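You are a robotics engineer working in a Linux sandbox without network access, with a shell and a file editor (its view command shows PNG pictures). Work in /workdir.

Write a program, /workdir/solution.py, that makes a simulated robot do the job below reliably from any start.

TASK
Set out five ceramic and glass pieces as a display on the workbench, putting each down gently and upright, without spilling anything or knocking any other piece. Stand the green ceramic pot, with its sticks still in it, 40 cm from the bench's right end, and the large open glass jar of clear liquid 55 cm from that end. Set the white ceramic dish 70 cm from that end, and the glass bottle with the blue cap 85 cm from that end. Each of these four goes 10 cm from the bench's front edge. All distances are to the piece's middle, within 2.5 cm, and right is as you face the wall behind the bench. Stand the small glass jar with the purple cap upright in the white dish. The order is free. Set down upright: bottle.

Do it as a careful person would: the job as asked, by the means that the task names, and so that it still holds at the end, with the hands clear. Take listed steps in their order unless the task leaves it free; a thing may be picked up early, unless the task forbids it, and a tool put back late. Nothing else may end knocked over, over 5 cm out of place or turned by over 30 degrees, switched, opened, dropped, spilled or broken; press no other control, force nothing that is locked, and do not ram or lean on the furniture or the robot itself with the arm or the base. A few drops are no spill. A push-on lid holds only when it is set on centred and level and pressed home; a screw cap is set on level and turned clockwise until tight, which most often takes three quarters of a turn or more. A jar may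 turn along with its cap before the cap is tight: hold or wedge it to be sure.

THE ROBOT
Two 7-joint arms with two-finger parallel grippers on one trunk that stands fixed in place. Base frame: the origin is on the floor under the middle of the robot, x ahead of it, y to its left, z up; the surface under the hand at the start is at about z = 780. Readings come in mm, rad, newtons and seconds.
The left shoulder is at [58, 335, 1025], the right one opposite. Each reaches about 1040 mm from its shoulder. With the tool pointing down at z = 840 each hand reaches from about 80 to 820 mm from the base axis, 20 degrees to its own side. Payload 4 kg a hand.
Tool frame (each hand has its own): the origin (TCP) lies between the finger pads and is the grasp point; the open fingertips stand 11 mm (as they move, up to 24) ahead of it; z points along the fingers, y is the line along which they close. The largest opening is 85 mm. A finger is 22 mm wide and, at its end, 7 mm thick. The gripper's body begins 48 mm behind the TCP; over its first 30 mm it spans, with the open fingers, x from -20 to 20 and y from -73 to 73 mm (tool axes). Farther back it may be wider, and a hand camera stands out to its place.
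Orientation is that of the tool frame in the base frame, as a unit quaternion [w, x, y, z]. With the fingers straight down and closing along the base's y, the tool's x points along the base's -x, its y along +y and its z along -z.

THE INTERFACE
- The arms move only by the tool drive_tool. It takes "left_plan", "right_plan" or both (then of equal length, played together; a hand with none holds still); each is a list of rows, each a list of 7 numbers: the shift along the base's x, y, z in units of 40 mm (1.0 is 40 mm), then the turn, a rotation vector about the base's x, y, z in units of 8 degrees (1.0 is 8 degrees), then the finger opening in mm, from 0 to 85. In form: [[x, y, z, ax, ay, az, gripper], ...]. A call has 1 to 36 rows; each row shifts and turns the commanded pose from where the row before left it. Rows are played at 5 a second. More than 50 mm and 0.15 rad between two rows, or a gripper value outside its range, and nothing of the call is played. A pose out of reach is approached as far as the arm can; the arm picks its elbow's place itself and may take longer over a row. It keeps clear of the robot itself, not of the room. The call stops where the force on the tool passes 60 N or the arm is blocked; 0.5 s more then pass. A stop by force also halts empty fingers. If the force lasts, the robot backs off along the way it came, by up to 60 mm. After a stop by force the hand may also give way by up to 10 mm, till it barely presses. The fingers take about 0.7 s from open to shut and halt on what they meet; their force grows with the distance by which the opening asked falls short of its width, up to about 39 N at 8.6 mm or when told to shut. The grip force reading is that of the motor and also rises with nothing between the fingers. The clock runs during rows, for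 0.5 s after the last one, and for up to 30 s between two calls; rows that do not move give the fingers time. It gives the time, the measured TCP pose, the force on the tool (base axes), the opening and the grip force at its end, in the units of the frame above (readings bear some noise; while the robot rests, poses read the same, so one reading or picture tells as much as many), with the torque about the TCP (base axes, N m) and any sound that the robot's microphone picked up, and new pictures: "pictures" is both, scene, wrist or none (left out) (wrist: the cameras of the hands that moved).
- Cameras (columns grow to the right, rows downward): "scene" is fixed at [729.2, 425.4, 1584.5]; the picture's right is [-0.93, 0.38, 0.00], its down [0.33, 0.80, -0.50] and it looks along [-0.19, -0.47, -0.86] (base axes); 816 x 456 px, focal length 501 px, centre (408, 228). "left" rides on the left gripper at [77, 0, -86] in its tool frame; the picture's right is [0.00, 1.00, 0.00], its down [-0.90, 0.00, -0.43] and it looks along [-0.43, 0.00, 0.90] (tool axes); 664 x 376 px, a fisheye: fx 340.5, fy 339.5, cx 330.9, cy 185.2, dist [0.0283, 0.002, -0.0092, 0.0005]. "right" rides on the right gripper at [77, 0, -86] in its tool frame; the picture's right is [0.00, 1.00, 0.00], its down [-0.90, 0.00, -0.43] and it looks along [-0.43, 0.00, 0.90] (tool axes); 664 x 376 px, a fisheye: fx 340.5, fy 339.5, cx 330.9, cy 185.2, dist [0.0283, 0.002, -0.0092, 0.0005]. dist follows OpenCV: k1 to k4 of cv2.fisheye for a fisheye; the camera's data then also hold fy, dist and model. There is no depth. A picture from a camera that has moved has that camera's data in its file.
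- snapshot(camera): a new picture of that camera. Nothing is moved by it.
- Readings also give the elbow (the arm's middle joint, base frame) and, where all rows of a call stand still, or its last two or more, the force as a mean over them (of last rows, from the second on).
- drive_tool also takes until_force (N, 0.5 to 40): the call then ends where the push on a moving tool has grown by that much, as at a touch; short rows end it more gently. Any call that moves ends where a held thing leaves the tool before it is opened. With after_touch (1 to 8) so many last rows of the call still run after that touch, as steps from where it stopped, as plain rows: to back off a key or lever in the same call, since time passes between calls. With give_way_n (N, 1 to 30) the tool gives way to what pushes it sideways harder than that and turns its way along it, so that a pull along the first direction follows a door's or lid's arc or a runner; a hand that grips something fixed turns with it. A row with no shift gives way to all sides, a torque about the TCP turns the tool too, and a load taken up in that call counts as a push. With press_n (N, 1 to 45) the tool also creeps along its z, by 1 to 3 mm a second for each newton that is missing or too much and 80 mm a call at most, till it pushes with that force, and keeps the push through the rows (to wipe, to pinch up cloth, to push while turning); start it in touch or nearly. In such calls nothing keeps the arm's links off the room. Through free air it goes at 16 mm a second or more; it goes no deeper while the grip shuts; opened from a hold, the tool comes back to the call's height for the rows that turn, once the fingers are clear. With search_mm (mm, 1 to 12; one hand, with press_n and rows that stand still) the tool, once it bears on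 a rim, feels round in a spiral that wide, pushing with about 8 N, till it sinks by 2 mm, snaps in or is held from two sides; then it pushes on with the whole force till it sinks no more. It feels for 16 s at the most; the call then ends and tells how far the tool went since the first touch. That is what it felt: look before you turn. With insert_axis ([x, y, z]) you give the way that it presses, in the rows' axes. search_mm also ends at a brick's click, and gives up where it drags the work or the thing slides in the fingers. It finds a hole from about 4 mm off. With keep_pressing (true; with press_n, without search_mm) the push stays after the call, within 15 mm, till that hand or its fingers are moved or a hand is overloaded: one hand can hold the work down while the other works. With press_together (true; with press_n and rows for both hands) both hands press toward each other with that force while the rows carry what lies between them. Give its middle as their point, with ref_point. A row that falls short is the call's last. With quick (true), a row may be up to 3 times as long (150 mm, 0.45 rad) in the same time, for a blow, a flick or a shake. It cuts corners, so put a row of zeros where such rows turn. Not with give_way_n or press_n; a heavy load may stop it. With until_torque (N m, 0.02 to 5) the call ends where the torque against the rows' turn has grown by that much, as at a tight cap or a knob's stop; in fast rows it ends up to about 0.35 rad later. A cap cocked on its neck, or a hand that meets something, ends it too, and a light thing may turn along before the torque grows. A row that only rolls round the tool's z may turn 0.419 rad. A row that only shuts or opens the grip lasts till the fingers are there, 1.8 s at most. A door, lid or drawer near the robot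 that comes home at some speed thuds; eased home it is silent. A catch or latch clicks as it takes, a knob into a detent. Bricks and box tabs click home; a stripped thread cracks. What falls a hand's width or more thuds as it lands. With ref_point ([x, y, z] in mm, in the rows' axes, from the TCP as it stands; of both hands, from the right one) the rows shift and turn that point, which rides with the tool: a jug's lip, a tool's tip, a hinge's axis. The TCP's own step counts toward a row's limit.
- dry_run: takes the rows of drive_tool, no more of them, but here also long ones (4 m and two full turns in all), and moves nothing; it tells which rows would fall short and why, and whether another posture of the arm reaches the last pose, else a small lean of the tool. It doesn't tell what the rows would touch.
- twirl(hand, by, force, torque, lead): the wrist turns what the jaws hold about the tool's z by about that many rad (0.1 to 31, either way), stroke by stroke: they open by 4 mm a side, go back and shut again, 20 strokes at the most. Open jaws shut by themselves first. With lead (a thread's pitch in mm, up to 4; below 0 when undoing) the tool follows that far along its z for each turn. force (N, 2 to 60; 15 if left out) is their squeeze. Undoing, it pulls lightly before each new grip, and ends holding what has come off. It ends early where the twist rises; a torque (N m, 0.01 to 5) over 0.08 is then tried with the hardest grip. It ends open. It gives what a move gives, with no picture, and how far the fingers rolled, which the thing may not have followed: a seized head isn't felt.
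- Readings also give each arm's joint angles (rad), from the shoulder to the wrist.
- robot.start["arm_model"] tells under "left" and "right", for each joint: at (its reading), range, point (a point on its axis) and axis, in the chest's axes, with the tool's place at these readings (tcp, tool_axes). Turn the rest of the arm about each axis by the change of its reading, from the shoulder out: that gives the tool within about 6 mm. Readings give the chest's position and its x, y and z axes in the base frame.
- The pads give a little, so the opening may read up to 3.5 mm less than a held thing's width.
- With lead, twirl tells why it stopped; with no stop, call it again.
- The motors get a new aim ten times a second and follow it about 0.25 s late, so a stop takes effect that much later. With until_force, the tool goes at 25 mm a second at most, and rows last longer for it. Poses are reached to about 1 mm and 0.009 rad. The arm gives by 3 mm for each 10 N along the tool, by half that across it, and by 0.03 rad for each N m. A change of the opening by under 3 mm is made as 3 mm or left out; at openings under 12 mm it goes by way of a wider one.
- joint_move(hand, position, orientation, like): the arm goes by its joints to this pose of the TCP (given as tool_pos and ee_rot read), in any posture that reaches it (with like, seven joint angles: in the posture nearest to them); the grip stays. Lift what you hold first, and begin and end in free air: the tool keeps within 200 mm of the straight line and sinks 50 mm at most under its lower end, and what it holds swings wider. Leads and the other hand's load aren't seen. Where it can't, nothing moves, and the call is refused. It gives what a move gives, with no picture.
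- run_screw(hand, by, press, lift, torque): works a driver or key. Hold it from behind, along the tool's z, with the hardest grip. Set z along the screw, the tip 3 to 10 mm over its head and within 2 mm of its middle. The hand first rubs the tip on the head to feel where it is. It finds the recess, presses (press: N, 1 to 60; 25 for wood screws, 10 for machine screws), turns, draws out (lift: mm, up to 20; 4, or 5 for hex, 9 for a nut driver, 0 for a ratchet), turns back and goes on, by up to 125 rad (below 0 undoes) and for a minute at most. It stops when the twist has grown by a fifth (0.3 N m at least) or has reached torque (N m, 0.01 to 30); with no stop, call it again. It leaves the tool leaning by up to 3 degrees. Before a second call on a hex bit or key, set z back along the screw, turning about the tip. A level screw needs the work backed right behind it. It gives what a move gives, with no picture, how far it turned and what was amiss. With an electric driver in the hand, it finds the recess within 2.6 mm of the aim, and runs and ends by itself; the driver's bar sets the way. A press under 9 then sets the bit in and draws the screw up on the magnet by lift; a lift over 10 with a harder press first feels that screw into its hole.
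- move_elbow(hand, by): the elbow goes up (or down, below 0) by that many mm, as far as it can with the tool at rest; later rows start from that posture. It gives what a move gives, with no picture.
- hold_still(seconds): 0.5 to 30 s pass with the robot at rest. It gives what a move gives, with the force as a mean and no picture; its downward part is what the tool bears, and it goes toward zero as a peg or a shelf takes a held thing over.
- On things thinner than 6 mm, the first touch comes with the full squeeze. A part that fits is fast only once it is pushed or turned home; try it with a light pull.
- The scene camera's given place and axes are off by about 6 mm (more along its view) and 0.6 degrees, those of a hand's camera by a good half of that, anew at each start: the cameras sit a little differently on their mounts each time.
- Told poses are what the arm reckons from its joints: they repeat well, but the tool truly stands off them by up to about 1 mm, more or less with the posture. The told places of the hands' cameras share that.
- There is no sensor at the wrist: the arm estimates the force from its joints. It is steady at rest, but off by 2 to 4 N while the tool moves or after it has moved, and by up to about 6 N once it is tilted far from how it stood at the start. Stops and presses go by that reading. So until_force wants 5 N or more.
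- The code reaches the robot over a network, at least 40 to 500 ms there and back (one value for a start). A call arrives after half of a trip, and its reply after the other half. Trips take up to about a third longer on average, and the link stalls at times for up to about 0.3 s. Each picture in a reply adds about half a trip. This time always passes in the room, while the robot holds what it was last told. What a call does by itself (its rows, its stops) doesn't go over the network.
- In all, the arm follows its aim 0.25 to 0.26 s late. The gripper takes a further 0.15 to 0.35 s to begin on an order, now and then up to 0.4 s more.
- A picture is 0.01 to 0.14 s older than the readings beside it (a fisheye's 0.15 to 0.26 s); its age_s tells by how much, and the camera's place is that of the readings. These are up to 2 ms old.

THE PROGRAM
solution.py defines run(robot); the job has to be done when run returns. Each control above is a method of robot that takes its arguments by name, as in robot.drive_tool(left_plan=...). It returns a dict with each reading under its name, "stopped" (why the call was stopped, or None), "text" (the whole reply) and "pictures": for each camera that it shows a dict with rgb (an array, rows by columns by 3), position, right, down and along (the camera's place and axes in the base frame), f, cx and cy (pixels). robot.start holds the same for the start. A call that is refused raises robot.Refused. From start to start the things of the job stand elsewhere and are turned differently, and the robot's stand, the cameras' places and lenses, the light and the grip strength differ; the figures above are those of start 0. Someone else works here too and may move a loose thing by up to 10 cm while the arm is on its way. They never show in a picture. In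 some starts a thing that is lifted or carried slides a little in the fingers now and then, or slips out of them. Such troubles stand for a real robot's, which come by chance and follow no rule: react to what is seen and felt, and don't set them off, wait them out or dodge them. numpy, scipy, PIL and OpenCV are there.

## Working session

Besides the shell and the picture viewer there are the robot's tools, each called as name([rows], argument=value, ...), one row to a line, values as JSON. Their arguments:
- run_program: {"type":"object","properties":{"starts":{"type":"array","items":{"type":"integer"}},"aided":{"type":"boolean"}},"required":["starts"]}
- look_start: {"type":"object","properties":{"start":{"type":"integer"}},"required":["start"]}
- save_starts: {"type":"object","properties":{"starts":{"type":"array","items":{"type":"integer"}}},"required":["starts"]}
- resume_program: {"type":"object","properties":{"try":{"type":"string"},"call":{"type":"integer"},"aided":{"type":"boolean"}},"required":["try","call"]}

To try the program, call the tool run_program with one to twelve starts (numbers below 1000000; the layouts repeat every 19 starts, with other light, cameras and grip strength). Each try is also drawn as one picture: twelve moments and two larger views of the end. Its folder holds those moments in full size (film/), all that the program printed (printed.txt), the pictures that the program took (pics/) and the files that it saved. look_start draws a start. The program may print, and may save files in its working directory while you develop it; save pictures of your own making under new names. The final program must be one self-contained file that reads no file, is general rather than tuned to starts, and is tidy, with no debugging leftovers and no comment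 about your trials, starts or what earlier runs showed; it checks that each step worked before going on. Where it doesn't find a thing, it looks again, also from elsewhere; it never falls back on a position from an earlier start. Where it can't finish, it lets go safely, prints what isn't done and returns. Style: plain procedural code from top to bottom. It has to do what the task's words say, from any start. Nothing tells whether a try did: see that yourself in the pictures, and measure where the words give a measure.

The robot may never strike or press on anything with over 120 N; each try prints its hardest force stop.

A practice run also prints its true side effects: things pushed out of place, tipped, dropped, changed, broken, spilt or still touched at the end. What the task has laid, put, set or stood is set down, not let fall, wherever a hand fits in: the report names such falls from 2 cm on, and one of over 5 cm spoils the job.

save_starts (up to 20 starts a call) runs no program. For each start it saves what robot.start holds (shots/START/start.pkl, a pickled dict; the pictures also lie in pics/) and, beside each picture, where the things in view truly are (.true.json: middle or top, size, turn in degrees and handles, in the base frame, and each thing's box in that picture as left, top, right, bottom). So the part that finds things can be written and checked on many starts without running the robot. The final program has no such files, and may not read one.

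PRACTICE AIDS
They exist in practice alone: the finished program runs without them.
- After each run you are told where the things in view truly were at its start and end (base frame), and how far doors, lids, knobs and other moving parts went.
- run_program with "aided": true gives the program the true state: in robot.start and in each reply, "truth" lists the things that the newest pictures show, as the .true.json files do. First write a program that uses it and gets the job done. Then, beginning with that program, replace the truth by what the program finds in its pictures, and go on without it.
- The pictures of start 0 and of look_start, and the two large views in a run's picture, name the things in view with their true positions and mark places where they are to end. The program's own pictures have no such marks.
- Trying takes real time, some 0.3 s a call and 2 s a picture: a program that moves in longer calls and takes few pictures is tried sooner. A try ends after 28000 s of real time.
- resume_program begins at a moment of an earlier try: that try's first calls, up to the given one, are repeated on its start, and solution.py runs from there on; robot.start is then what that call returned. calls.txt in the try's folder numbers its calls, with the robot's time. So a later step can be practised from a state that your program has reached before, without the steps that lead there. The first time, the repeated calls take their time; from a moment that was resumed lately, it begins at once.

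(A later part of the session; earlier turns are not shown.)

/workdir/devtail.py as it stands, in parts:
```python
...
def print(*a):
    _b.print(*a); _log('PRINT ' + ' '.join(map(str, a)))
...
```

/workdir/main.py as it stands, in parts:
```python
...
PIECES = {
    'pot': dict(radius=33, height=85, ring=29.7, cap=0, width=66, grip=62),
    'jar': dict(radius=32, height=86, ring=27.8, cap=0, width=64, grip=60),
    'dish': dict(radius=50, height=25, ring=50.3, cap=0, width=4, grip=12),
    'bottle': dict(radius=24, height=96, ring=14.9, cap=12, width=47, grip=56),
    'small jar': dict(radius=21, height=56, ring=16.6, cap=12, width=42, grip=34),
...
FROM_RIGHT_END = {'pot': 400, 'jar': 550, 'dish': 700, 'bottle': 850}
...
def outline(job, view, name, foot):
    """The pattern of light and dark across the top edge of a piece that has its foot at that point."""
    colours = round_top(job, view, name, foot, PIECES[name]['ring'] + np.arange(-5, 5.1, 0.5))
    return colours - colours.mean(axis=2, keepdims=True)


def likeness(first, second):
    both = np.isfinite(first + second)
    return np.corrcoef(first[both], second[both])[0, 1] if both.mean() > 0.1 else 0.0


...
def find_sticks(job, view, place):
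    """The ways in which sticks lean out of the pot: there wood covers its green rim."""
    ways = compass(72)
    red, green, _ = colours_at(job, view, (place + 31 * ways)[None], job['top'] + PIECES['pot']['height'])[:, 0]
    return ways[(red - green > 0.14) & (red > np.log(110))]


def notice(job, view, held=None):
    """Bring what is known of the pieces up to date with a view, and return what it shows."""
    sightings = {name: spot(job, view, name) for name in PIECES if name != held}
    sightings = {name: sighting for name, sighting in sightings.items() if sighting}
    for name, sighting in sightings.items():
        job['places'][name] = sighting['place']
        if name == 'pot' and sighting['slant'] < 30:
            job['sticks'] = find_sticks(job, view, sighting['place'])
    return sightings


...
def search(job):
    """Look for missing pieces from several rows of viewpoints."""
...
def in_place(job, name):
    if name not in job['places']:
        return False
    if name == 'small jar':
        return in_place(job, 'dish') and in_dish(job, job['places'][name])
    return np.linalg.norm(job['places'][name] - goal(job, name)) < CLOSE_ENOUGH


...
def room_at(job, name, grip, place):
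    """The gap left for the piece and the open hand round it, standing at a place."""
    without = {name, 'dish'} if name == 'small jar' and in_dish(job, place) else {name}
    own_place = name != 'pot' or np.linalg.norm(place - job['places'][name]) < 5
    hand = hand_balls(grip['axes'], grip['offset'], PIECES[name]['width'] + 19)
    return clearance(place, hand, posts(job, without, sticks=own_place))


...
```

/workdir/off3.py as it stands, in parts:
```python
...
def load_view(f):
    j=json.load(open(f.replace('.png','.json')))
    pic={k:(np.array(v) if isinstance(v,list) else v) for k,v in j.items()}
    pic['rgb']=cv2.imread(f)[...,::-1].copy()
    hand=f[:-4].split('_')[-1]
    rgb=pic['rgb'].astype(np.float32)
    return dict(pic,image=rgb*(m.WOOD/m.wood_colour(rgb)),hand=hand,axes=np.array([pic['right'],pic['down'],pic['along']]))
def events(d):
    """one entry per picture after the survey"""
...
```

```bash
cd /workdir && sed -n 401,900p main.py
```

```text
        return job['places'].get('dish')
    return job['corner'] + FROM_FRONT_EDGE * job['inward'] + FROM_RIGHT_END[name] * job['leftward']


def in_dish(job, place):
    return 'dish' in job['places'] and np.linalg.norm(place - job['places']['dish']) < 30


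def in_place(job, name):
    if name not in job['places']:
        return False
    if name == 'small jar':
        return in_place(job, 'dish') and in_dish(job, job['places'][name])
    return np.linalg.norm(job['places'][name] - goal(job, name)) < CLOSE_ENOUGH


def hand_balls(axes, offset, opening):
    """Balls (x, y, z, radius) that cover the hand, measured from the foot of the piece that it grips."""
    half, tip = opening / 2, 24 - 13 * (opening / 85) ** 2
    joints = np.array([[5, half + 3, tip - 4], [5, half + 8, tip - 36], [13, half + 26, tip - 51],
                       [13, 55 + half / 6, -63 - half / 1.8]])
    finger = np.vstack([np.linspace(low, high, 4) for low, high in zip(joints, joints[1:])])
    balls = [[x * front, y * side, z, 7] for x, y, z in finger for front in (1, -1) for side in (1, -1)]
    balls += [[0, 0, -70, 22], [0, 0, -105, 38], [0, 0, -150, 45], [-45, 0, -97, 27], [82, 0, -97, 21],
              [60, 25, -150, 28], [60, -25, -150, 28]]
    balls = np.array(balls, float)
    return np.column_stack([balls[:, :3] @ axes.T + offset, balls[:, 3]])


def posts(job, without, sticks=True):
    """Upright cylinders (x, y, radius, height) that cover the standing pieces."""
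    found = [[*place, PIECES[name]['radius'], PIECES[name]['height']]
             for name, place in job['places'].items() if name not in without]
    if sticks and 'pot' in job['places']:
        found += [[*(job['places']['pot'] + 40 * way), 12, STICK_HEIGHT] for way in job['sticks']]
    return np.array(found, float).reshape(-1, 4)


def clearance(places, balls, cylinders):
    """The smallest gap between the balls, put at each of the places, and the cylinders."""
    apart = np.linalg.norm(places[..., None, None, :] + balls[:, None, :2] - cylinders[:, :2], axis=-1)
    gaps = np.hypot(np.maximum(apart - cylinders[:, 2], 0), np.maximum(balls[:, 2:3] - cylinders[:, 3], 0))
    return (gaps - balls[:, 3:]).min(axis=(-2, -1), initial=100)


def strain(job, grip, places, rise=0):
    """How awkward it is for the arm to hold the grip at each of the places; infinite where it cannot."""
    pointing = grip['axes'][:, 2]
    wrist = np.insert(places, 2, job['top'] + rise, axis=-1) + grip['offset'] - WRIST_TO_TCP * pointing
    line = wrist - SHOULDER * [1, SIDE[grip['hand']], 1]
    span = np.linalg.norm(line, axis=-1, keepdims=True)
    way = line / span
    upward = UP - way * way[..., 2:]
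    along = (UPPER_ARM ** 2 - FOREARM ** 2 + span ** 2) / (2 * span)
    out = np.sqrt(np.maximum(UPPER_ARM ** 2 - along ** 2, 0))
    forearm = line - along * way - out * upward / np.linalg.norm(upward, axis=-1, keepdims=True)
    bend = np.degrees(np.arccos(np.clip(forearm @ pointing / FOREARM, -1, 1)))
    span, overhang = span[..., 0], depth(job, wrist[..., :2])
    cost = np.maximum(span - 650, 0) / 4 + 1.5 * np.maximum(22 - bend, 0) + np.maximum(overhang - 190, 0) / 4
    return np.where((span < 718) & (bend < 105) & (overhang < 265), cost, np.inf)


def grips(name):
    """All ways to hold a piece: the dish by its sloping wall, the others across their middle."""
    found = []
    for yaw in range(-90, 91, 15):
        if name == 'dish':
            for side in (1, -1):
                axes = orientation(yaw, 0, side * DISH_WALL_SLOPE)
                inward = np.array([*axes[:2, 2], 0]) / np.linalg.norm(axes[:2, 2])
                offset = PIECES[name]['grip'] * UP - DISH_WALL_RADIUS * inward - 24 * axes[:, 2]
                found.append(dict(axes=axes, offset=offset, cost=abs(yaw) / 30 - 3 * inward[0]))
        else:
            found += [dict(axes=orientation(yaw, lean), offset=PIECES[name]['grip'] * UP,
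                           cost=abs(yaw) / 10 + abs(lean - 22) / 4) for lean in (8, 15, 22, 30, 38)]
    return [dict(grip, hand=hand) for grip in found for hand in SIDE]


def near_rim(job, name, places):
    """Where the small jar has to be lifted over the rim of the dish."""
    if name != 'small jar' or 'dish' not in job['places']:
        return np.zeros(places.shape[:-1], bool)
    return np.linalg.norm(places - job['places']['dish'], axis=-1) < 85


def room_at(job, name, grip, place):
    """The gap left for the piece and the open hand round it, standing at a place."""
    without = {name, 'dish'} if name == 'small jar' and in_dish(job, place) else {name}
    own_place = name != 'pot' or np.linalg.norm(place - job['places'][name]) < 5
    hand = hand_balls(grip['axes'], grip['offset'], PIECES[name]['width'] + 19)
    return clearance(place, hand, posts(job, without, sticks=own_place))


def find_route(job, name, grip, start, target):
    """The corner by way of which the piece passes the others best, with the cost of that route, or None."""
    piece = PIECES[name]
    balls = np.vstack([hand_balls(grip['axes'], grip['offset'] + CARRY_HEIGHT * UP, piece['width']),
                       [0, 0, 0, piece['radius']]])
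    others = posts(job, {name, 'dish'} if name == 'small jar' else {name}, sticks=name != 'pot')
    middle = (start + target) / 2
    corners = lattice(middle, job['inward'], np.arange(-150, 151, 30),
                      job['leftward'], np.arange(-240, 241, 40)).reshape(-1, 2)
    on_bench = (depth(job, corners) > piece['radius']) & (depth(job, corners) < 270)
    corners = corners[on_bench & ~near_rim(job, name, corners)]
    least = min(5, clearance(start, balls, others) - 0.5)
    best = None
    for corner in [middle, *corners]:
        cost = (np.linalg.norm(corner - start) + np.linalg.norm(target - corner)
                - np.linalg.norm(target - start)) / 10
        if best and cost >= best['cost']:
            continue
        path = np.vstack([np.linspace(start, corner, 16), np.linspace(corner, target, 16)])
        gaps = clearance(path, balls, others)
        cost += np.mean(np.maximum(30 - gaps, 0) ** 2) / 2 + strain(job, grip, path, CARRY_HEIGHT).max()
        if gaps.min() > least and cost < (best['cost'] if best else np.inf):
            best = dict(cost=cost, stops=[target] if corner is middle else [corner, target])
    return best


def waypoints(job, name, start, stops):
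    """Short legs for the piece's foot, each ending where it could be set down: (x, y, height above the bench)."""
    points = []
    for stop in stops:
        between = np.linspace(start, stop, int(np.linalg.norm(stop - start) / 80) + 2)[1:-1]
        for place in [*between[~near_rim(job, name, between)], stop]:
            height = OVER_RIM_HEIGHT if near_rim(job, name, np.linspace(start, place, 12)).any() else CARRY_HEIGHT
            if not points or points[-1][2] != height:
                points.append([*start, height])
            points.append([*place, height])
            start = place
    return np.array(points)


def is_free(job, name, place):
    without = {name, 'dish'} if name == 'small jar' and in_dish(job, place) else {name}
    body = np.array([[0, 0, 0, PIECES[name]['radius']]], float)
    return clearance(place, body, posts(job, without, sticks=False)) > 10


def plan(job, name, target):
    """The best grip for taking a piece to a free place, or None."""
    start = job['places'][name]
    jar_inside = name == 'dish' and 'small jar' in job['places'] and in_dish(job, job['places']['small jar'])
    if jar_inside or not is_free(job, name, target):
        return None
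    options = []
    for grip in grips(name):
        ends = np.array([start, target])
        effort = max(strain(job, grip, ends).max(), strain(job, grip, ends, 90).max())
        room = min(room_at(job, name, grip, start), room_at(job, name, grip, target))
        if room > 4 and np.isfinite(effort):
            failed = sum(old['hand'] == grip['hand'] and np.allclose(old['axes'], grip['axes'], atol=0.3)
                         for place, old in job['failed'] if np.linalg.norm(place - start) < 8)
            cost = effort + max(22 - room, 0) ** 2 / 8 + 3 * (grip['hand'] in job['parked']) + 15 * failed
            options.append(dict(grip, cost=grip['cost'] + cost))
    best = None
    for grip in sorted(options, key=lambda option: option['cost'])[:40]:
        if best and grip['cost'] >= best['cost']:
            break
        route = find_route(job, name, grip, start, target)
        if route and (best is None or grip['cost'] + route['cost'] / 2 < best['cost']):
            best = dict(grip, cost=grip['cost'] + route['cost'] / 2)
    return best


def next_move(job):
    """The piece to move next and its target: its goal if possible, else a place out of the way."""
    waiting = [name for name in PIECES if name in job['places'] and not in_place(job, name)]
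    ready = [name for name in waiting if name != 'small jar' or in_place(job, 'dish')]
    plans = [(name, plan(job, name, goal(job, name))) for name in ready]
    plans = [(grip['cost'] + 20 * rank, name) for rank, (name, grip) in enumerate(plans) if grip]
    if plans:
        name = min(plans)[1]
        return name, goal(job, name)
    goals = np.array([goal(job, name) for name in FROM_RIGHT_END])
    spare = lattice(job['corner'], job['inward'], np.array([100, 215]),
                    job['leftward'], np.arange(300, 1200, 50)).reshape(-1, 2)
    spare = spare[np.linalg.norm(spare[:, None] - goals, axis=2).min(axis=1) > 110]
    for name in sorted(waiting, key=lambda name: np.linalg.norm(goals - job['places'][name], axis=1).min()):
        away = np.linalg.norm(spare - job['places'][name], axis=1)
        for place in spare[np.argsort(away)][np.sort(away) > 60][:10]:
            if name not in job['set_aside'] and plan(job, name, place):
                job['set_aside'].add(name)
                return name, place
    return None


# ---------------------------------------------------------------- handling

def holding(job, hand, name):
    return job['readings'][hand + '_grip_width'] > PIECES[name]['width'] / 2


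def has_slid(job, name, gripped, foot, view):
    """Whether the held piece sits otherwise than in the view taken when it was gripped."""
    before, slides = outline(job, gripped, name, foot), np.arange(0, 21, 2)
    alike = [likeness(before, outline(job, dict(gripped, image=view['image']), name, foot - slide * UP))
             for slide in slides]
    return max(alike) < 0.7 or slides[np.argmax(alike)] > 4


def dish_is_below(job, view, place):
    """Whether the part of the dish's rim that the hand leaves in view is where it should be."""
    fit = fit_ring(job, view, 'dish', place)
    return fit is not None and fit['share'] > 0.3 and np.linalg.norm(fit['place'] - place) < 8


def let_go(job, hand, name):
    """Open the fingers a little, unless they are empty, and lift them clear."""
    if job['readings'][hand + '_grip_width'] > 1:
        set_opening(job, hand, PIECES[name]['width'] + 14)
    move(job, hand, tool_pose(job, hand)[0] + 60 * UP, speed=70)
    job['held'] = None


def come_down(job, name, grip, foot, view):
    """Lower the open fingers round the piece in short steps, seeing after each that it is still there."""
    hand, hold = grip['hand'], foot + grip['offset']
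    gap = tool_pose(job, hand)[0][2] - hold[2]
    for height in np.linspace(gap, 0, int(gap / 18) + 2):
        before = outline(job, view, name, foot)
        if not move(job, hand, hold + height * UP, grip['axes'], speed=25, until_force=6):
            print(f'The way down to the {name} is not clear.')
            return False
        view = take_view(job, hand)
        if likeness(before, outline(job, view, name, foot)) < 0.55:
            print(f'The {name} is no longer under the hand.')
            return False
    return True


def pick_up(job, name, grip, raised):
    """Come down on the piece, looking again from just above it, and grip it. True if it is held."""
    hand, piece, place = grip['hand'], PIECES[name], job['places'][name]
    x, y = place + grip['offset'][:2]
    if not (travel(job, hand, [x, y, job['top'] + TRAVEL_HEIGHT], grip['axes'], piece['width'] + 19)
            and move(job, hand, [x, y, job['top'] + max(piece['height'] + 38, 90)], grip['axes'], speed=100)):
        print(f'The hand did not get above the {name}.')
        return False
    view = take_view(job, hand)
    sighting = notice(job, view).get(name)
    if not (sighting and np.linalg.norm(sighting['place'] - place) < 8 and room_at(job, name, grip, sighting['place']) > 2):
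        print(f'The {name} or a neighbour is not where it was.')
        return False
    if not come_down(job, name, grip, np.append(sighting['place'], job['top'] + raised), view):
        return False
    set_opening(job, hand, piece['width'] + 6)
    set_opening(job, hand, 0)
    job['held'] = hand, name
    if holding(job, hand, name) and abs(job['readings'][hand + '_grip_width'] - piece['width']) < 5:
        return True
    print(f'The fingers did not close on the {name} properly.')
    let_go(job, hand, name)
    return False


def carry(job, name, grip, target):
    """Take the piece to above its target, stopping early if it moves in the fingers or the way is barred."""
    hand, start = grip['hand'], job['places'][name]
    route = find_route(job, name, grip, start, target)
    if route is None:
        print(f'There is no way through for the {name}.')
        return
    gripped, foot = take_view(job, hand), tool_pose(job, hand)[0] - grip['offset']
    for point in waypoints(job, name, start, route['stops']):
        aim = point + job['top'] * UP + grip['offset']
        sideways = np.linalg.norm((aim - tool_pose(job, hand)[0])[:2]) > 5
        if not (move(job, hand, aim, grip['axes'], speed=80 if sideways else 30) and holding(job, hand, name)):
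            print(f'The {name} was lost or stopped on the way.')
            return
        view = take_view(job, hand)
        if has_slid(job, name, gripped, foot, view):
            print(f'The {name} has slid in the fingers; setting it down.')
            return
    if name == 'small jar' and in_dish(job, target) and not dish_is_below(job, view, target):
        print('The dish is not below the small jar; taking the jar back.')
        for stop in [*route['stops'][:-1], start]:
            move(job, hand, np.append(stop, job['top'] + OVER_RIM_HEIGHT) + grip['offset'], speed=80)


def set_down(job, hand, name):
    """Lower the piece slowly till the bench stops it twice at the same height, and let go."""
    for _ in range(6):
        position = tool_pose(job, hand)[0]
        if not holding(job, hand, name):
            break
        arrived = move(job, hand, position - 45 * UP, speed=12, until_force=5)
        if not arrived and position[2] - tool_pose(job, hand)[0][2] < 2:
            break
    let_go(job, hand, name)


def shift_piece(job, name, target):
    """One attempt to take a piece to a target; what came of it is seen afterwards."""
    into_dish = name == 'small jar' and in_dish(job, target)
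    if into_dish and not (inspect(job, 'dish') and in_place(job, 'dish')):
        return
    if into_dish:
        target = job['places']['dish']
    else:
        look_over(job, target)
    sighting = inspect(job, name)
    grip = sighting and plan(job, name, target)
    if not grip:
        return
    raised = DISH_FLOOR if name == 'small jar' and in_dish(job, sighting['place']) else 0
    if not pick_up(job, name, grip, raised):
        job['failed'].append((sighting['place'], grip))
        return
    carry(job, name, grip, target)
    job['places'][name] = (tool_pose(job, grip['hand'])[0] - grip['offset'])[:2]
    set_down(job, grip['hand'], name)
    inspect(job, name)


def display_is_complete(job):
    """Look afresh at every piece of the display."""
    return all(name in job['places'] and inspect(job, name) and in_place(job, name) for name in PIECES)


def arrange(job):
    searches = 0
    for _ in range(24):
        if len(job['places']) < len(PIECES) and searches < 4:
            searches += 1
            search(job)
        if all(in_place(job, name) for name in PIECES):
            if display_is_complete(job):
                return
            continue
        step = next_move(job)
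        if step is None:
            return
        shift_piece(job, *step)


def run(robot):
    job = dict(robot=robot, readings=dict(robot.start), top=BENCH_TOP_ABOUT, places={}, sticks=compass(12),
               mount={hand: np.zeros(3) for hand in SIDE}, opening={hand: 85 for hand in SIDE},
               feet=[], parked=set(), held=None, failed=[], set_aside=set())
    for hand in SIDE:
        park(job, hand)
    if not survey(job):
        print("Not done: the bench's front edge and right end were not found, so nothing was moved.")
        return
    try:
        arrange(job)
    except robot.Refused as refusal:
        print('A move was refused:', refusal)
        if job['held']:
            set_down(job, *job['held'])
    for hand in SIDE:
        park(job, hand)
    for name in PIECES:
        if name not in job['places']:
            print(f'Not done: the {name} was not found standing upright.')
        elif not in_place(job, name):
            print(f'Not done: the {name} is not in its place.')
        else:
            print(f'The {name} stands {np.linalg.norm(job["places"][name] - goal(job, name)):.0f} mm from its place.')
```

```bash
cd /workdir && cat devtail.py && cat off3.py && ls && ls tries 2>/dev/null | tail -30; awk 'length > 120 {print FILENAME": "FNR": "length}' main.py
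```

```text
# ---- development tracing
import builtins as _b
def _log(s):
    with open('trace.txt', 'a') as f: f.write(s + '\n')
def print(*a):
    _b.print(*a); _log('PRINT ' + ' '.join(map(str, a)))
def _trace(name, show):
    inner = globals()[name]
    def wrapped(*a, **k):
        r = inner(*a, **k)
        s = show(r, *a, **k)
        if s: _log(f"[{a[0]['readings'].get('time_s', 0):6.1f}] {name}: {s}")
        return r
    globals()[name] = wrapped
def _ang(axes):
    y, p, r = Rotation.from_matrix(axes).as_euler('ZYX', degrees=True)
    return f"y{y:.0f} l{-p:.0f} r{(r % 360) - 180:.0f}"
def _d(r, job, hand, rows, **k):
    R = job['readings']; p, a = tool_pose(job, hand)
    return f"{hand[0]} n{len(rows)} {np.round(p, 1).tolist()} {_ang(a)} w{R[hand + '_grip_width']} g{R[hand + '_finger_force']} F{R[hand + '_ft_force']} M{R[hand + '_moment']} {k or ''} {(r or '')[:70]} " + ' '.join(l for l in R['text'].splitlines() if not l.startswith(('left', 'right', 'time_s', 'chest', 'stopped')))[:200]
_trace('drive', _d)
_trace('notice', lambda r, job, view, held=None: view['hand'][0] + ' ' + ' '.join(f"{n}{np.round(s['place'], 1).tolist()} f{s['foot']:.1f} s{s['share']:.2f} a{s['slant']:.0f};" for n, s in r.items()))
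_trace('survey', lambda r, job: f"{r} top {job['top']:.1f} corner {job.get('corner')} left {job.get('leftward')} mount {job['mount']}")
_trace('next_move', lambda r, job: f"{r}")

_N = [0]
def _tv(r, job, hand):
    _N[0] += 1
    return f"#{_N[0]}"
_trace('take_view', _tv)
_L = []
_lk = likeness
def likeness(a, b):
    r = _lk(a, b); _L.append(round(float(r), 2)); return r
def _flush(r, job, name, *a):
    s = f"{name} {r} {_L}"; _L.clear(); return s
_trace('has_slid', _flush)
_trace('come_down', _flush)
import main as m, numpy as np, re, glob, json, cv2, sys
def load_view(f):
    j=json.load(open(f.replace('.png','.json')))
    pic={k:(np.array(v) if isinstance(v,list) else v) for k,v in j.items()}
    pic['rgb']=cv2.imread(f)[...,::-1].copy()
    hand=f[:-4].split('_')[-1]
    rgb=pic['rgb'].astype(np.float32)
    return dict(pic,image=rgb*(m.WOOD/m.wood_colour(rgb)),hand=hand,axes=np.array([pic['right'],pic['down'],pic['along']]))
def events(d):
    """one entry per picture after the survey"""
    pics=[f for f in sorted(glob.glob(d+'/pics/*.png')) if not '/000_' in f]
    L=open(d+'/trace.txt').read().splitlines()
    i=[k for k,l in enumerate(L) if 'survey:' in l][0]
    nums=[np.array([float(x) for x in a.split(',')]) for a in re.findall(r'array\(\[([^\]]*)\]',L[i])]
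    job=dict(top=780.,mount={'left':nums[0],'right':nums[1]})
    ev=[];name=None;closed=None;opt=''
    for k,l in enumerate(L[i:]):
        mm=re.search(r"next_move: \('([a-z ]+)'",l)
        if mm: name=mm.group(1); closed=None
        mm=re.search(r"drive: (.) n(\d+) \[([-\d.]+), ([-\d.]+), ([-\d.]+)\] y([-\d]+) l([-\d]+) r([-\d]+) w([\d.]+) ",l)
        if mm:
            p=np.array([float(mm.group(a)) for a in (3,4,5)]); w=float(mm.group(9)); ang=[float(mm.group(a)) for a in (6,7,8)]; opt='until_force' in l
            if mm.group(2)=='1': closed=p if abs(w-m.PIECES[name]['width'])<4.5 else None
        mm=re.search(r"take_view: #(\d+)",l)
        if mm: ev.append(dict(f=pics[int(mm.group(1))-1],name=name,p=p,closed=closed,ang=ang,down=opt,line=i+k))
    return job,ev
def grip_of(e): return min(m.grips(e['name']),key=lambda g:np.abs(g['axes']-m.orientation(*e['ang'])).max())
build.sh
cal1.py
cal2.py
devtail.py
ev1.py
lib0.py
main.py
main_v1.py
off1.py
off2.py
off3.py
off4.py
off5.py
off6.py
per0.py
per1.py
pics
runs
sheet.py
shots
show.py
slides.py
solution.py
start0
main.py: 642: 124
```

```bash
cd /workdir && ls runs | tr '\n' ' ' && cat > off7.py <<'EOF'
import main as m, numpy as np, glob, re, sys
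from off3 import *
for d in sorted(glob.glob('runs/*')):
    if not re.search(r'0(09|10|11)_', d): continue
    try: job, ev = events(d)
    except Exception as e: print(d, 'ERR', e); continue
    L = open(d+'/trace.txt').read().splitlines()
    out=[]
    for e in ev:
        l = L[e['line']+1]
        mm = re.search(r'pot\[([-\d.]+), ([-\d.]+)\] f[\d.]+ s[\d.]+ a(\d+)', l)
        if 'notice' in l and mm and int(mm.group(3))<30:
            v = load_view(e['f'])
            s = m.find_sticks(job, v, np.array([float(mm.group(1)), float(mm.group(2))]))
            out.append(f"{len(s)}(a{mm.group(3)})")
    print(d, ' '.join(out))
EOF
python3 off7.py
```

```text
002_start15 003_start14 004_start14 004_start16 007_start20 007_start21 007_start25 007_start29 007_start30 007_start31 007_start37 007_start41 007_start42 007_start43 007_start47 007_start57 008_start0 008_start15 009_start59 009_start60 009_start61 009_start62 009_start63 009_start64 009_start65 009_start66 009_start67 009_start68 010_start65 010_start66 010_start68 011_start69 011_start70 011_start71 011_start72 011_start73 011_start74 011_start75 011_start76 011_start77 011_start78 011_start79 011_start80 runs/009_start59 
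runs/009_start60 
runs/009_start61 
runs/009_start62 
runs/009_start63 
runs/009_start64 
runs/009_start65 
runs/009_start66 
runs/009_start67 
runs/009_start68 
runs/010_start65 7(a2) 7(a21) 7(a2) 7(a2)
runs/010_start66 7(a2) 7(a16) 7(a2) 7(a2)
runs/010_start68 8(a3) 7(a21) 8(a3) 8(a2)
runs/011_start69 7(a1) 8(a21) 7(a1) 7(a1)
runs/011_start70 7(a1) 7(a21) 7(a2) 7(a1)
runs/011_start71 7(a2) 7(a20) 7(a3) 7(a2)
runs/011_start72 7(a2) 8(a14) 7(a2) 6(a2)
runs/011_start73 7(a3) 7(a20) 7(a3) 7(a2)
runs/011_start74 8(a23) 8(a25) 6(a2) 7(a19) 7(a2) 7(a2)
runs/011_start75 7(a2) 7(a15) 7(a2) 7(a2)
runs/011_start76 7(a1) 7(a21) 7(a1) 7(a1)
runs/011_start77 8(a1) 7(a15) 7(a2) 7(a1)
runs/011_start78 7(a2) 8(a19) 7(a3) 7(a3)
runs/011_start79 8(a1) 7(a20) 6(a1) 6(a1)
runs/011_start80 7(a2) 7(a21) 8(a2) 8(a2)
```

```bash
cd /workdir && cp main.py main_v2.py && python3 - <<'EOF'
s = open('main.py').read()
def rep(a, b):
    global s
    assert s.count(a) == 1, (a, s.count(a))
    s = s.replace(a, b)
rep("def notice(job, view, held=None):", "def notice(job, view):")
rep("for name in PIECES if name != held}", "for name in PIECES}")
rep("""        if likeness(before, outline(job, view, name, foot)) < 0.55:
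""", """        if likeness(before, outline(job, view, name, foot)) < (0.4 if name == 'dish' else 0.55):
""")
rep("""    if not (sighting and np.linalg.norm(sighting['place'] - place) < 8 and room_at(job, name, grip, sighting['place']) > 2):
""", """    unmoved = sighting and np.linalg.norm(sighting['place'] - place) < 8
    if not (unmoved and room_at(job, name, grip, sighting['place']) > 2):
""")
rep("""        elif not in_place(job, name):
            print(f'Not done: the {name} is not in its place.')
""", """        elif not in_place(job, name):
            print(f'Not done: the {name} is not in its place.')
        elif name == 'pot' and len(job['sticks']) == 0:
            print('Not done: the pot is in its place, but its sticks were not seen in it.')
""")
open('main.py', 'w').write(s)
EOF
cat > forced.py <<'EOF'

# ---- forced test of the rare branches
_arrange, _below, _count = arrange, dish_is_below, [0]
def dish_is_below(job, view, place):
    _count[0] += 1
    return _below(job, view, place) and _count[0] > 1
def arrange(job):
    true = dict(FROM_RIGHT_END)
    FROM_RIGHT_END.update(pot=550, jar=400, dish=735)
    _arrange(job)
    print('PHASE 2', {n: in_place(job, n) for n in PIECES})
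    FROM_RIGHT_END.update(true)
    job['places'].pop('bottle', None)
    job['set_aside'].clear()
    _arrange(job)
EOF
cat main.py devtail.py forced.py > solution.py && python3 -c "import solution"
```

```text
(no output)
```

run_program(starts=[60,64,70], aided=true)

```text
start 60: the program ran to its end; ended at 828 s after 547 calls; force stops 0; side effects: none; picture: runs/012_start60/film.png
truly, at the start (base frame, mm): brush pot middle [650.0, -260.0, 822.0], turned -90.0 degrees; workbench top [560.0, 170.0, 780.0], turned -90.0 degrees; rinsing jar middle [530.0, -106.0, 823.0], turned -160.0 degrees; thinner dish middle [580.0, 88.0, 792.0], turned 174.0 degrees; thinner bottle middle [663.0, 529.0, 826.0], turned -139.0 degrees; cement jar middle [650.0, 180.0, 806.0], turned -90.0 degrees; cement jar cap middle [650.0, 180.0, 830.0], turned -90.0 degrees; stirring stick middle [665.0, -249.0, 847.0], turned -86.0 degrees; stirring stick middle [667.0, -260.0, 846.0], turned -90.0 degrees; stirring stick middle [665.0, -271.0, 847.0], turned -94.0 degrees; thinner bottle cap middle [663.0, 529.0, 870.0], turned -139.0 degrees; front left wheel middle [795.0, 304.0, 804.0], turned to -0.0 degrees (shut 0.0, open 360.0); boom rest middle [838.0, 253.0, 854.0], turned -89.0 degrees; truck cab middle [837.0, 328.0, 841.0], turned -89.0 degrees; model fire truck middle [840.0, 151.0, 824.0], turned -89.0 degrees
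truly, at the end (base frame, mm): brush pot middle [532.0, -380.0, 822.0], turned -89.0 degrees; workbench top [560.0, 170.0, 780.0], turned -90.0 degrees; rinsing jar middle [531.0, -230.0, 823.0], turned -160.0 degrees; thinner dish middle [530.0, -80.0, 792.0], turned 173.0 degrees; thinner bottle middle [532.0, 70.0, 826.0], turned -139.0 degrees; cement jar middle [529.0, -80.0, 810.0], turned -89.0 degrees; stirring stick middle [547.0, -380.0, 845.0], turned -89.0 degrees; stirring stick middle [543.0, -386.0, 843.0], turned -93.0 degrees; stirring stick middle [543.0, -375.0, 843.0], turned -86.0 degrees; dusting brush middle [707.0, -484.0, 785.0], turned -89.0 degrees; cement brush middle [745.0, -461.0, 783.0], turned -92.0 degrees; magnifier head middle [852.0, 468.0, 1254.0], turned to -0.0 degrees (shut -15.0, open 60.0); wide paint brush middle [780.0, -462.0, 784.0], turned -86.0 degrees; truck cab middle [837.0, 328.0, 841.0], turned -89.0 degrees; wax tin middle [755.0, -280.0, 787.0], turned -90.0 degrees; front left wheel middle [795.0, 304.0, 804.0], turned to -0.0 degrees (shut 0.0, open 360.0)
truly, parts that move: front left wheel turns from 0 (shut) to 360 (open) degrees: -0 at the start, -0 to -0 on the way, -0 at the end; magnifier head turns from -15 (shut) to 60 (open) degrees: -0 at the start, -0 to -0 on the way, -0 at the end; rear left wheel turns from 0 (shut) to 360 (open) degrees: -0 at the start, -0 to -0 on the way, -0 at the end; clothes peg leg turns from 0 (shut) to 14 (open) degrees: -0 at the start, -0 to -0 on the way, -0 at the end; clothes peg leg turns from 0 (shut) to 14 (open) degrees: -0 at the start, -0 to -0 on the way, -0 at the end; clothes peg leg turns from 0 (shut) to 14 (open) degrees: -0 at the start, -0 to -0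 on the way, -0 at the end
The dish is not below the small jar; taking the jar back.
PHASE 2 {'pot': np.True_, 'jar': np.True_, 'dish': np.True_, 'bottle': np.True_, 'small jar': np.True_}
The pot stands 2 mm from its place.
The jar stands 1 mm from its place.
The dish stands 1 mm from its place.
The bottle stands 1 mm from its place.
The small jar stands 1 mm from its place.

start 64: the program ran to its end; ended at 726 s after 477 calls; force stops 0; side effects: none; picture: runs/012_start64/film.png
truly, at the start (base frame, mm): brush pot middle [650.0, -210.0, 822.0], turned -90.0 degrees; workbench top [560.0, 220.0, 780.0], turned -90.0 degrees; rinsing jar middle [620.0, -84.0, 823.0], turned -2.0 degrees; thinner dish middle [517.0, 205.0, 792.0], turned -169.0 degrees; thinner bottle middle [527.0, 546.0, 826.0], turned 30.0 degrees; cement jar middle [650.0, 230.0, 806.0], turned -90.0 degrees; stirring stick middle [665.0, -199.0, 847.0], turned -86.0 degrees; cement jar cap middle [650.0, 230.0, 830.0], turned -90.0 degrees; stirring stick middle [667.0, -210.0, 846.0], turned -90.0 degrees; stirring stick middle [665.0, -221.0, 847.0], turned -94.0 degrees; thinner bottle cap middle [527.0, 546.0, 870.0], turned 30.0 degrees
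truly, at the end (base frame, mm): brush pot middle [532.0, -329.0, 822.0], turned -90.0 degrees; workbench top [560.0, 220.0, 780.0], turned -90.0 degrees; rinsing jar middle [532.0, -179.0, 823.0], turned -1.0 degrees; thinner dish middle [531.0, -30.0, 792.0], turned -172.0 degrees; thinner bottle middle [531.0, 121.0, 826.0], turned 30.0 degrees; cement jar middle [532.0, -30.0, 810.0], turned -90.0 degrees; stirring stick middle [543.0, -335.0, 844.0], turned -90.0 degrees; stirring stick middle [545.0, -331.0, 843.0], turned -89.0 degrees; stirring stick middle [544.0, -325.0, 843.0], turned -87.0 degrees; dusting brush middle [707.0, -434.0, 785.0], turned -89.0 degrees; cement brush middle [745.0, -411.0, 783.0], turned -92.0 degrees; wide paint brush middle [780.0, -412.0, 784.0], turned -86.0 degrees; thinner bottle cap middle [531.0, 121.0, 870.0], turned 30.0 degrees; truck cab middle [837.0, 378.0, 841.0], turned -89.0 degrees; front left wheel middle [795.0, 354.0, 804.0], turned to -0.0 degrees (shut 0.0, open 360.0); fine paint brush middle [812.0, -411.0, 783.0], turned -89.0 degrees
truly, parts that move: front left wheel turns from 0 (shut) to 360 (open) degrees: -0 at the start, -0 to -0 on the way, -0 at the end; rear left wheel turns from 0 (shut) to 360 (open) degrees: -0 at the start, -0 to -0 on the way, -0 at the end; clothes peg leg turns from 0 (shut) to 14 (open) degrees: -0 at the start, -0 to -0 on the way, -0 at the end
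The dish is not below the small jar; taking the jar back.
PHASE 2 {'pot': np.True_, 'jar': np.True_, 'dish': np.True_, 'bottle': np.True_, 'small jar': np.True_}
The pot stands 1 mm from its place.
The jar stands 1 mm from its place.
The dish stands 2 mm from its place.
The bottle stands 2 mm from its place.
The small jar stands 2 mm from its place.

start 70: the program ran to its end; ended at 791 s after 442 calls; force stops 0; side effects: none; picture: runs/012_start70/film.png
truly, at the start (base frame, mm): brush pot middle [700.0, -260.0, 822.0], turned -90.0 degrees; workbench top [610.0, 170.0, 780.0], turned -90.0 degrees; rinsing jar middle [680.0, -73.0, 823.0], turned 69.0 degrees; thinner dish middle [564.0, 64.0, 792.0], turned 45.0 degrees; thinner bottle middle [568.0, 245.0, 826.0], turned -16.0 degrees; cement jar middle [700.0, 180.0, 806.0], turned -90.0 degrees; thinner bottle cap middle [568.0, 245.0, 870.0], turned -16.0 degrees; cement jar cap middle [700.0, 180.0, 830.0], turned -90.0 degrees; front left wheel middle [845.0, 304.0, 804.0], turned to -0.0 degrees (shut 0.0, open 360.0); boom rest middle [888.0, 254.0, 854.0], turned -89.0 degrees
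truly, at the end (base frame, mm): brush pot middle [582.0, -379.0, 822.0], turned -90.0 degrees; workbench top [610.0, 170.0, 780.0], turned -90.0 degrees; rinsing jar middle [695.0, -380.0, 823.0], turned 69.0 degrees; thinner dish middle [580.0, -79.0, 792.0], turned 42.0 degrees; thinner bottle middle [582.0, 70.0, 826.0], turned -15.0 degrees; cement jar middle [580.0, -79.0, 810.0], turned -90.0 degrees; stirring stick middle [593.0, -384.0, 843.0], turned -92.0 degrees; stirring stick middle [594.0, -378.0, 843.0], turned -92.0 degrees; stirring stick middle [594.0, -372.0, 844.0], turned -93.0 degrees; dusting brush middle [757.0, -484.0, 785.0], turned -89.0 degrees; cement brush middle [795.0, -461.0, 783.0], turned -92.0 degrees; wide paint brush middle [830.0, -462.0, 784.0], turned -86.0 degrees; wax tin middle [805.0, -280.0, 787.0], turned -90.0 degrees; thinner bottle cap middle [582.0, 70.0, 870.0], turned -15.0 degrees; truck cab middle [887.0, 328.0, 841.0], turned -89.0 degrees; front left wheel middle [845.0, 304.0, 804.0], turned to -0.0 degrees (shut 0.0, open 360.0)
truly, parts that move: front left wheel turns from 0 (shut) to 360 (open) degrees: -0 at the start, -0 to -0 on the way, -0 at the end; rear left wheel turns from 0 (shut) to 360 (open) degrees: -0 at the start, -0 to -0 on the way, -0 at the end; clothes peg leg turns from 0 (shut) to 14 (open) degrees: -0 at the start, -0 to -0 on the way, -0 at the end; clothes peg leg turns from 0 (shut) to 14 (open) degrees: -0 at the start, -0 to -0 on the way, -0 at the end
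The dish is no longer under the hand.
The dish is not below the small jar; taking the jar back.
PHASE 2 {'pot': np.True_, 'jar': np.True_, 'dish': np.True_, 'bottle': np.True_, 'small jar': np.True_}
The pot stands 1 mm from its place.
Not done: the jar is not in its place.
The dish stands 2 mm from its place.
The bottle stands 1 mm from its place.
The small jar stands 0 mm from its place.
```

```bash
cd /workdir && for s in 60 64 70; do echo == $s; grep -E "next_move|PRINT" runs/012_start$s/trace.txt | cut -c1-140; done; tail -25 runs/012_start70/trace.txt | cut -c1-200
```

```text
== 60
[  39.3] next_move: ('pot', array([ 530.63062211, -229.80996401]))
[  88.6] next_move: ('dish', array([645.26684419,  70.32923134]))
[ 135.6] next_move: ('bottle', array([530.2669287 ,  70.18981554]))
[ 200.9] next_move: ('jar', array([ 645.50930646, -129.67062169]))
[ 254.9] next_move: ('dish', array([530.40634451, -44.81009996]))
[ 307.4] next_move: ('jar', array([ 530.81246881, -379.80985378]))
[ 371.9] next_move: ('small jar', array([530.09473197, -44.95575081]))
PRINT The dish is not below the small jar; taking the jar back.
[ 446.7] next_move: ('small jar', array([530.20892893, -44.63613528]))
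PRINT PHASE 2 {'pot': np.True_, 'jar': np.True_, 'dish': np.True_, 'bottle': np.True_, 'small jar': np.True_}
[ 535.5] next_move: ('jar', array([ 645.8123843 , -379.67043798]))
[ 578.7] next_move: ('pot', array([ 530.81246881, -379.80985378]))
[ 621.3] next_move: ('jar', array([ 530.63062211, -229.80996401]))
[ 672.8] next_move: ('small jar', array([645.38807533, -29.67069517]))
[ 720.4] next_move: ('dish', array([530.4487754 , -79.81007424]))
[ 762.3] next_move: ('small jar', array([529.81694354, -79.75795349]))
PRINT The pot stands 2 mm from its place.
PRINT The jar stands 1 mm from its place.
PRINT The dish stands 1 mm from its place.
PRINT The bottle stands 1 mm from its place.
PRINT The small jar stands 1 mm from its place.
== 64
[  38.8] next_move: ('pot', array([ 530.40651793, -178.9559005 ]))
[  90.6] next_move: ('dish', array([530.32674069,   6.0440823 ]))
[ 151.1] next_move: ('bottle', array([530.27714944, 121.0440716 ]))
[ 211.2] next_move: ('small jar', array([529.95745272,   5.37119077]))
PRINT The dish is not below the small jar; taking the jar back.
[ 282.4] next_move: ('small jar', array([530.42161913,   5.99036639]))
[ 347.1] next_move: ('jar', array([ 530.47120217, -328.95588656]))
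PRINT PHASE 2 {'pot': np.True_, 'jar': np.True_, 'dish': np.True_, 'bottle': np.True_, 'small jar': np.True_}
[ 445.1] next_move: ('pot', array([ 645.40650724, -178.90630925]))
[ 487.6] next_move: ('jar', array([ 530.40651793, -178.9559005 ]))
[ 529.8] next_move: ('pot', array([ 530.47120217, -328.95588656]))
[ 575.1] next_move: ('small jar', array([645.32026158,  21.09367216]))
[ 622.4] next_move: ('dish', array([530.34183369, -28.95591445]))
[ 662.7] next_move: ('small jar', array([530.18289129, -29.9898238 ]))
PRINT The pot stands 1 mm from its place.
PRINT The jar stands 1 mm from its place.
PRINT The dish stands 2 mm from its place.
PRINT The bottle stands 2 mm from its place.
PRINT The small jar stands 2 mm from its place.
== 70
[  45.0] next_move: ('pot', array([ 580.55952149, -229.63045247]))
[ 103.5] next_move: ('dish', array([581.11015415, -44.63127192]))
PRINT The dish is no longer under the hand.
[ 126.0] next_move: ('jar', array([ 580.11306258, -379.62978805]))
[ 207.5] next_move: ('dish', array([581.11015415, -44.63127192]))
[ 280.8] next_move: ('bottle', array([581.45243932,  70.36821869]))
[ 338.3] next_move: ('small jar', array([581.88379679, -44.08862464]))
PRINT The dish is not below the small jar; taking the jar back.
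[ 416.5] next_move: ('small jar', array([582.58298323, -44.44086296]))
PRINT PHASE 2 {'pot': np.True_, 'jar': np.True_, 'dish': np.True_, 'bottle': np.True_, 'small jar': np.True_}
[ 521.5] next_move: ('jar', array([ 695.11255319, -379.97207322]))
[ 573.9] next_move: ('pot', array([ 580.11306258, -379.62978805]))
[ 625.7] next_move: ('small jar', array([696.15429066, -29.97362353]))
[ 682.4] next_move: ('dish', array([581.00598041, -79.63111689]))
[ 731.8] next_move: ('small jar', array([579.7405199 , -79.38979679]))
[ 784.3] next_move: None
PRINT The pot stands 1 mm from its place.
PRINT Not done: the jar is not in its place.
PRINT The dish stands 2 mm from its place.
PRINT The bottle stands 1 mm from its place.
PRINT The small jar stands 0 mm from its place.
[ 755.5] take_view: #173
[ 755.5] come_down: small jar True [0.98, 0.93, 0.93, 0.94, 0.95]
[ 757.7] drive: r n1 [697.0, -30.4, 815.8] y0 l22 r0 w48.3 g0.1 F[1.2, -1.3, -0.2] M[0.22, -0.05, 0.0]   
[ 759.8] drive: r n1 [697.0, -30.3, 815.8] y0 l22 r0 w42.1 g28.5 F[0.7, -1.0, 0.3] M[0.19, -0.09, 0.0]   
[ 759.8] take_view: #174
[ 763.4] drive: r n10 [696.6, -29.7, 850.9] y0 l22 r0 w42.1 g28.2 F[0.1, -3.7, -2.4] M[0.58, -0.3, -0.01]   
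[ 763.4] take_view: #175
[ 763.4] has_slid: small jar False [0.95, 0.82, 0.69, 0.58, 0.5, 0.43, 0.38, 0.34, 0.29, 0.26, 0.23]
[ 767.5] drive: r n13 [579.6, -79.9, 851.8] y0 l22 r-0 w42.1 g28.4 F[-0.1, -4.0, -1.1] M[0.84, -0.25, 0.09]   
[ 767.5] take_view: #176
[ 767.5] has_slid: small jar False [0.93, 0.78, 0.62, 0.5, 0.41, 0.32, 0.26, 0.22, 0.17, 0.11, 0.07]
[ 773.6] drive: r n30 [580.2, -79.8, 819.9] y0 l22 r-0 w42.1 g29.0 F[-1.3, -3.5, 0.2] M[0.68, -0.41, 0.15] {'until_force': 5} stopped in row 23 (right hand): the force on the tool changed by as mu 
[ 775.9] drive: r n30 [580.1, -79.8, 819.9] y0 l21 r-0 w42.1 g28.3 F[-0.5, -3.1, 0.6] M[0.62, -0.23, 0.12] {'until_force': 5} stopped in row 7 (right hand): the force on the tool changed by as muc 
[ 777.4] drive: r n1 [580.2, -79.8, 819.9] y0 l21 r-0 w55.9 g0.1 F[-0.2, -2.8, 0.2] M[0.61, -0.24, 0.12]   
[ 780.0] drive: r n8 [579.9, -79.6, 880.5] y-0 l22 r-0 w55.9 g0.1 F[-1.0, -0.3, -0.3] M[0.18, -0.45, -0.18]   
[ 782.6] drive: r n9 [580.2, -79.7, 981.1] y-0 l22 r-0 w55.9 g0.1 F[-0.4, -2.7, -1.9] M[0.54, -0.36, -0.18]   
[ 784.3] drive: r n3 [538.8, -80.3, 981.1] y0 l25 r0 w85.1 g0.1 F[-0.2, -1.2, -0.7] M[0.34, -0.16, -0.14]   
[ 784.3] take_view: #177
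[ 784.3] notice: r dish[579.5, -79.6] f782.4 s1.00 a1; bottle[581.9, 69.6] f786.8 s0.99 a35; small jar[579.7, -79.5] f779.8 s1.00 a2;
[ 784.3] next_move: None
PRINT The pot stands 1 mm from its place.
PRINT Not done: the jar is not in its place.
PRINT The dish stands 2 mm from its place.
PRINT The bottle stands 1 mm from its place.
PRINT The small jar stands 0 mm from its place.
```

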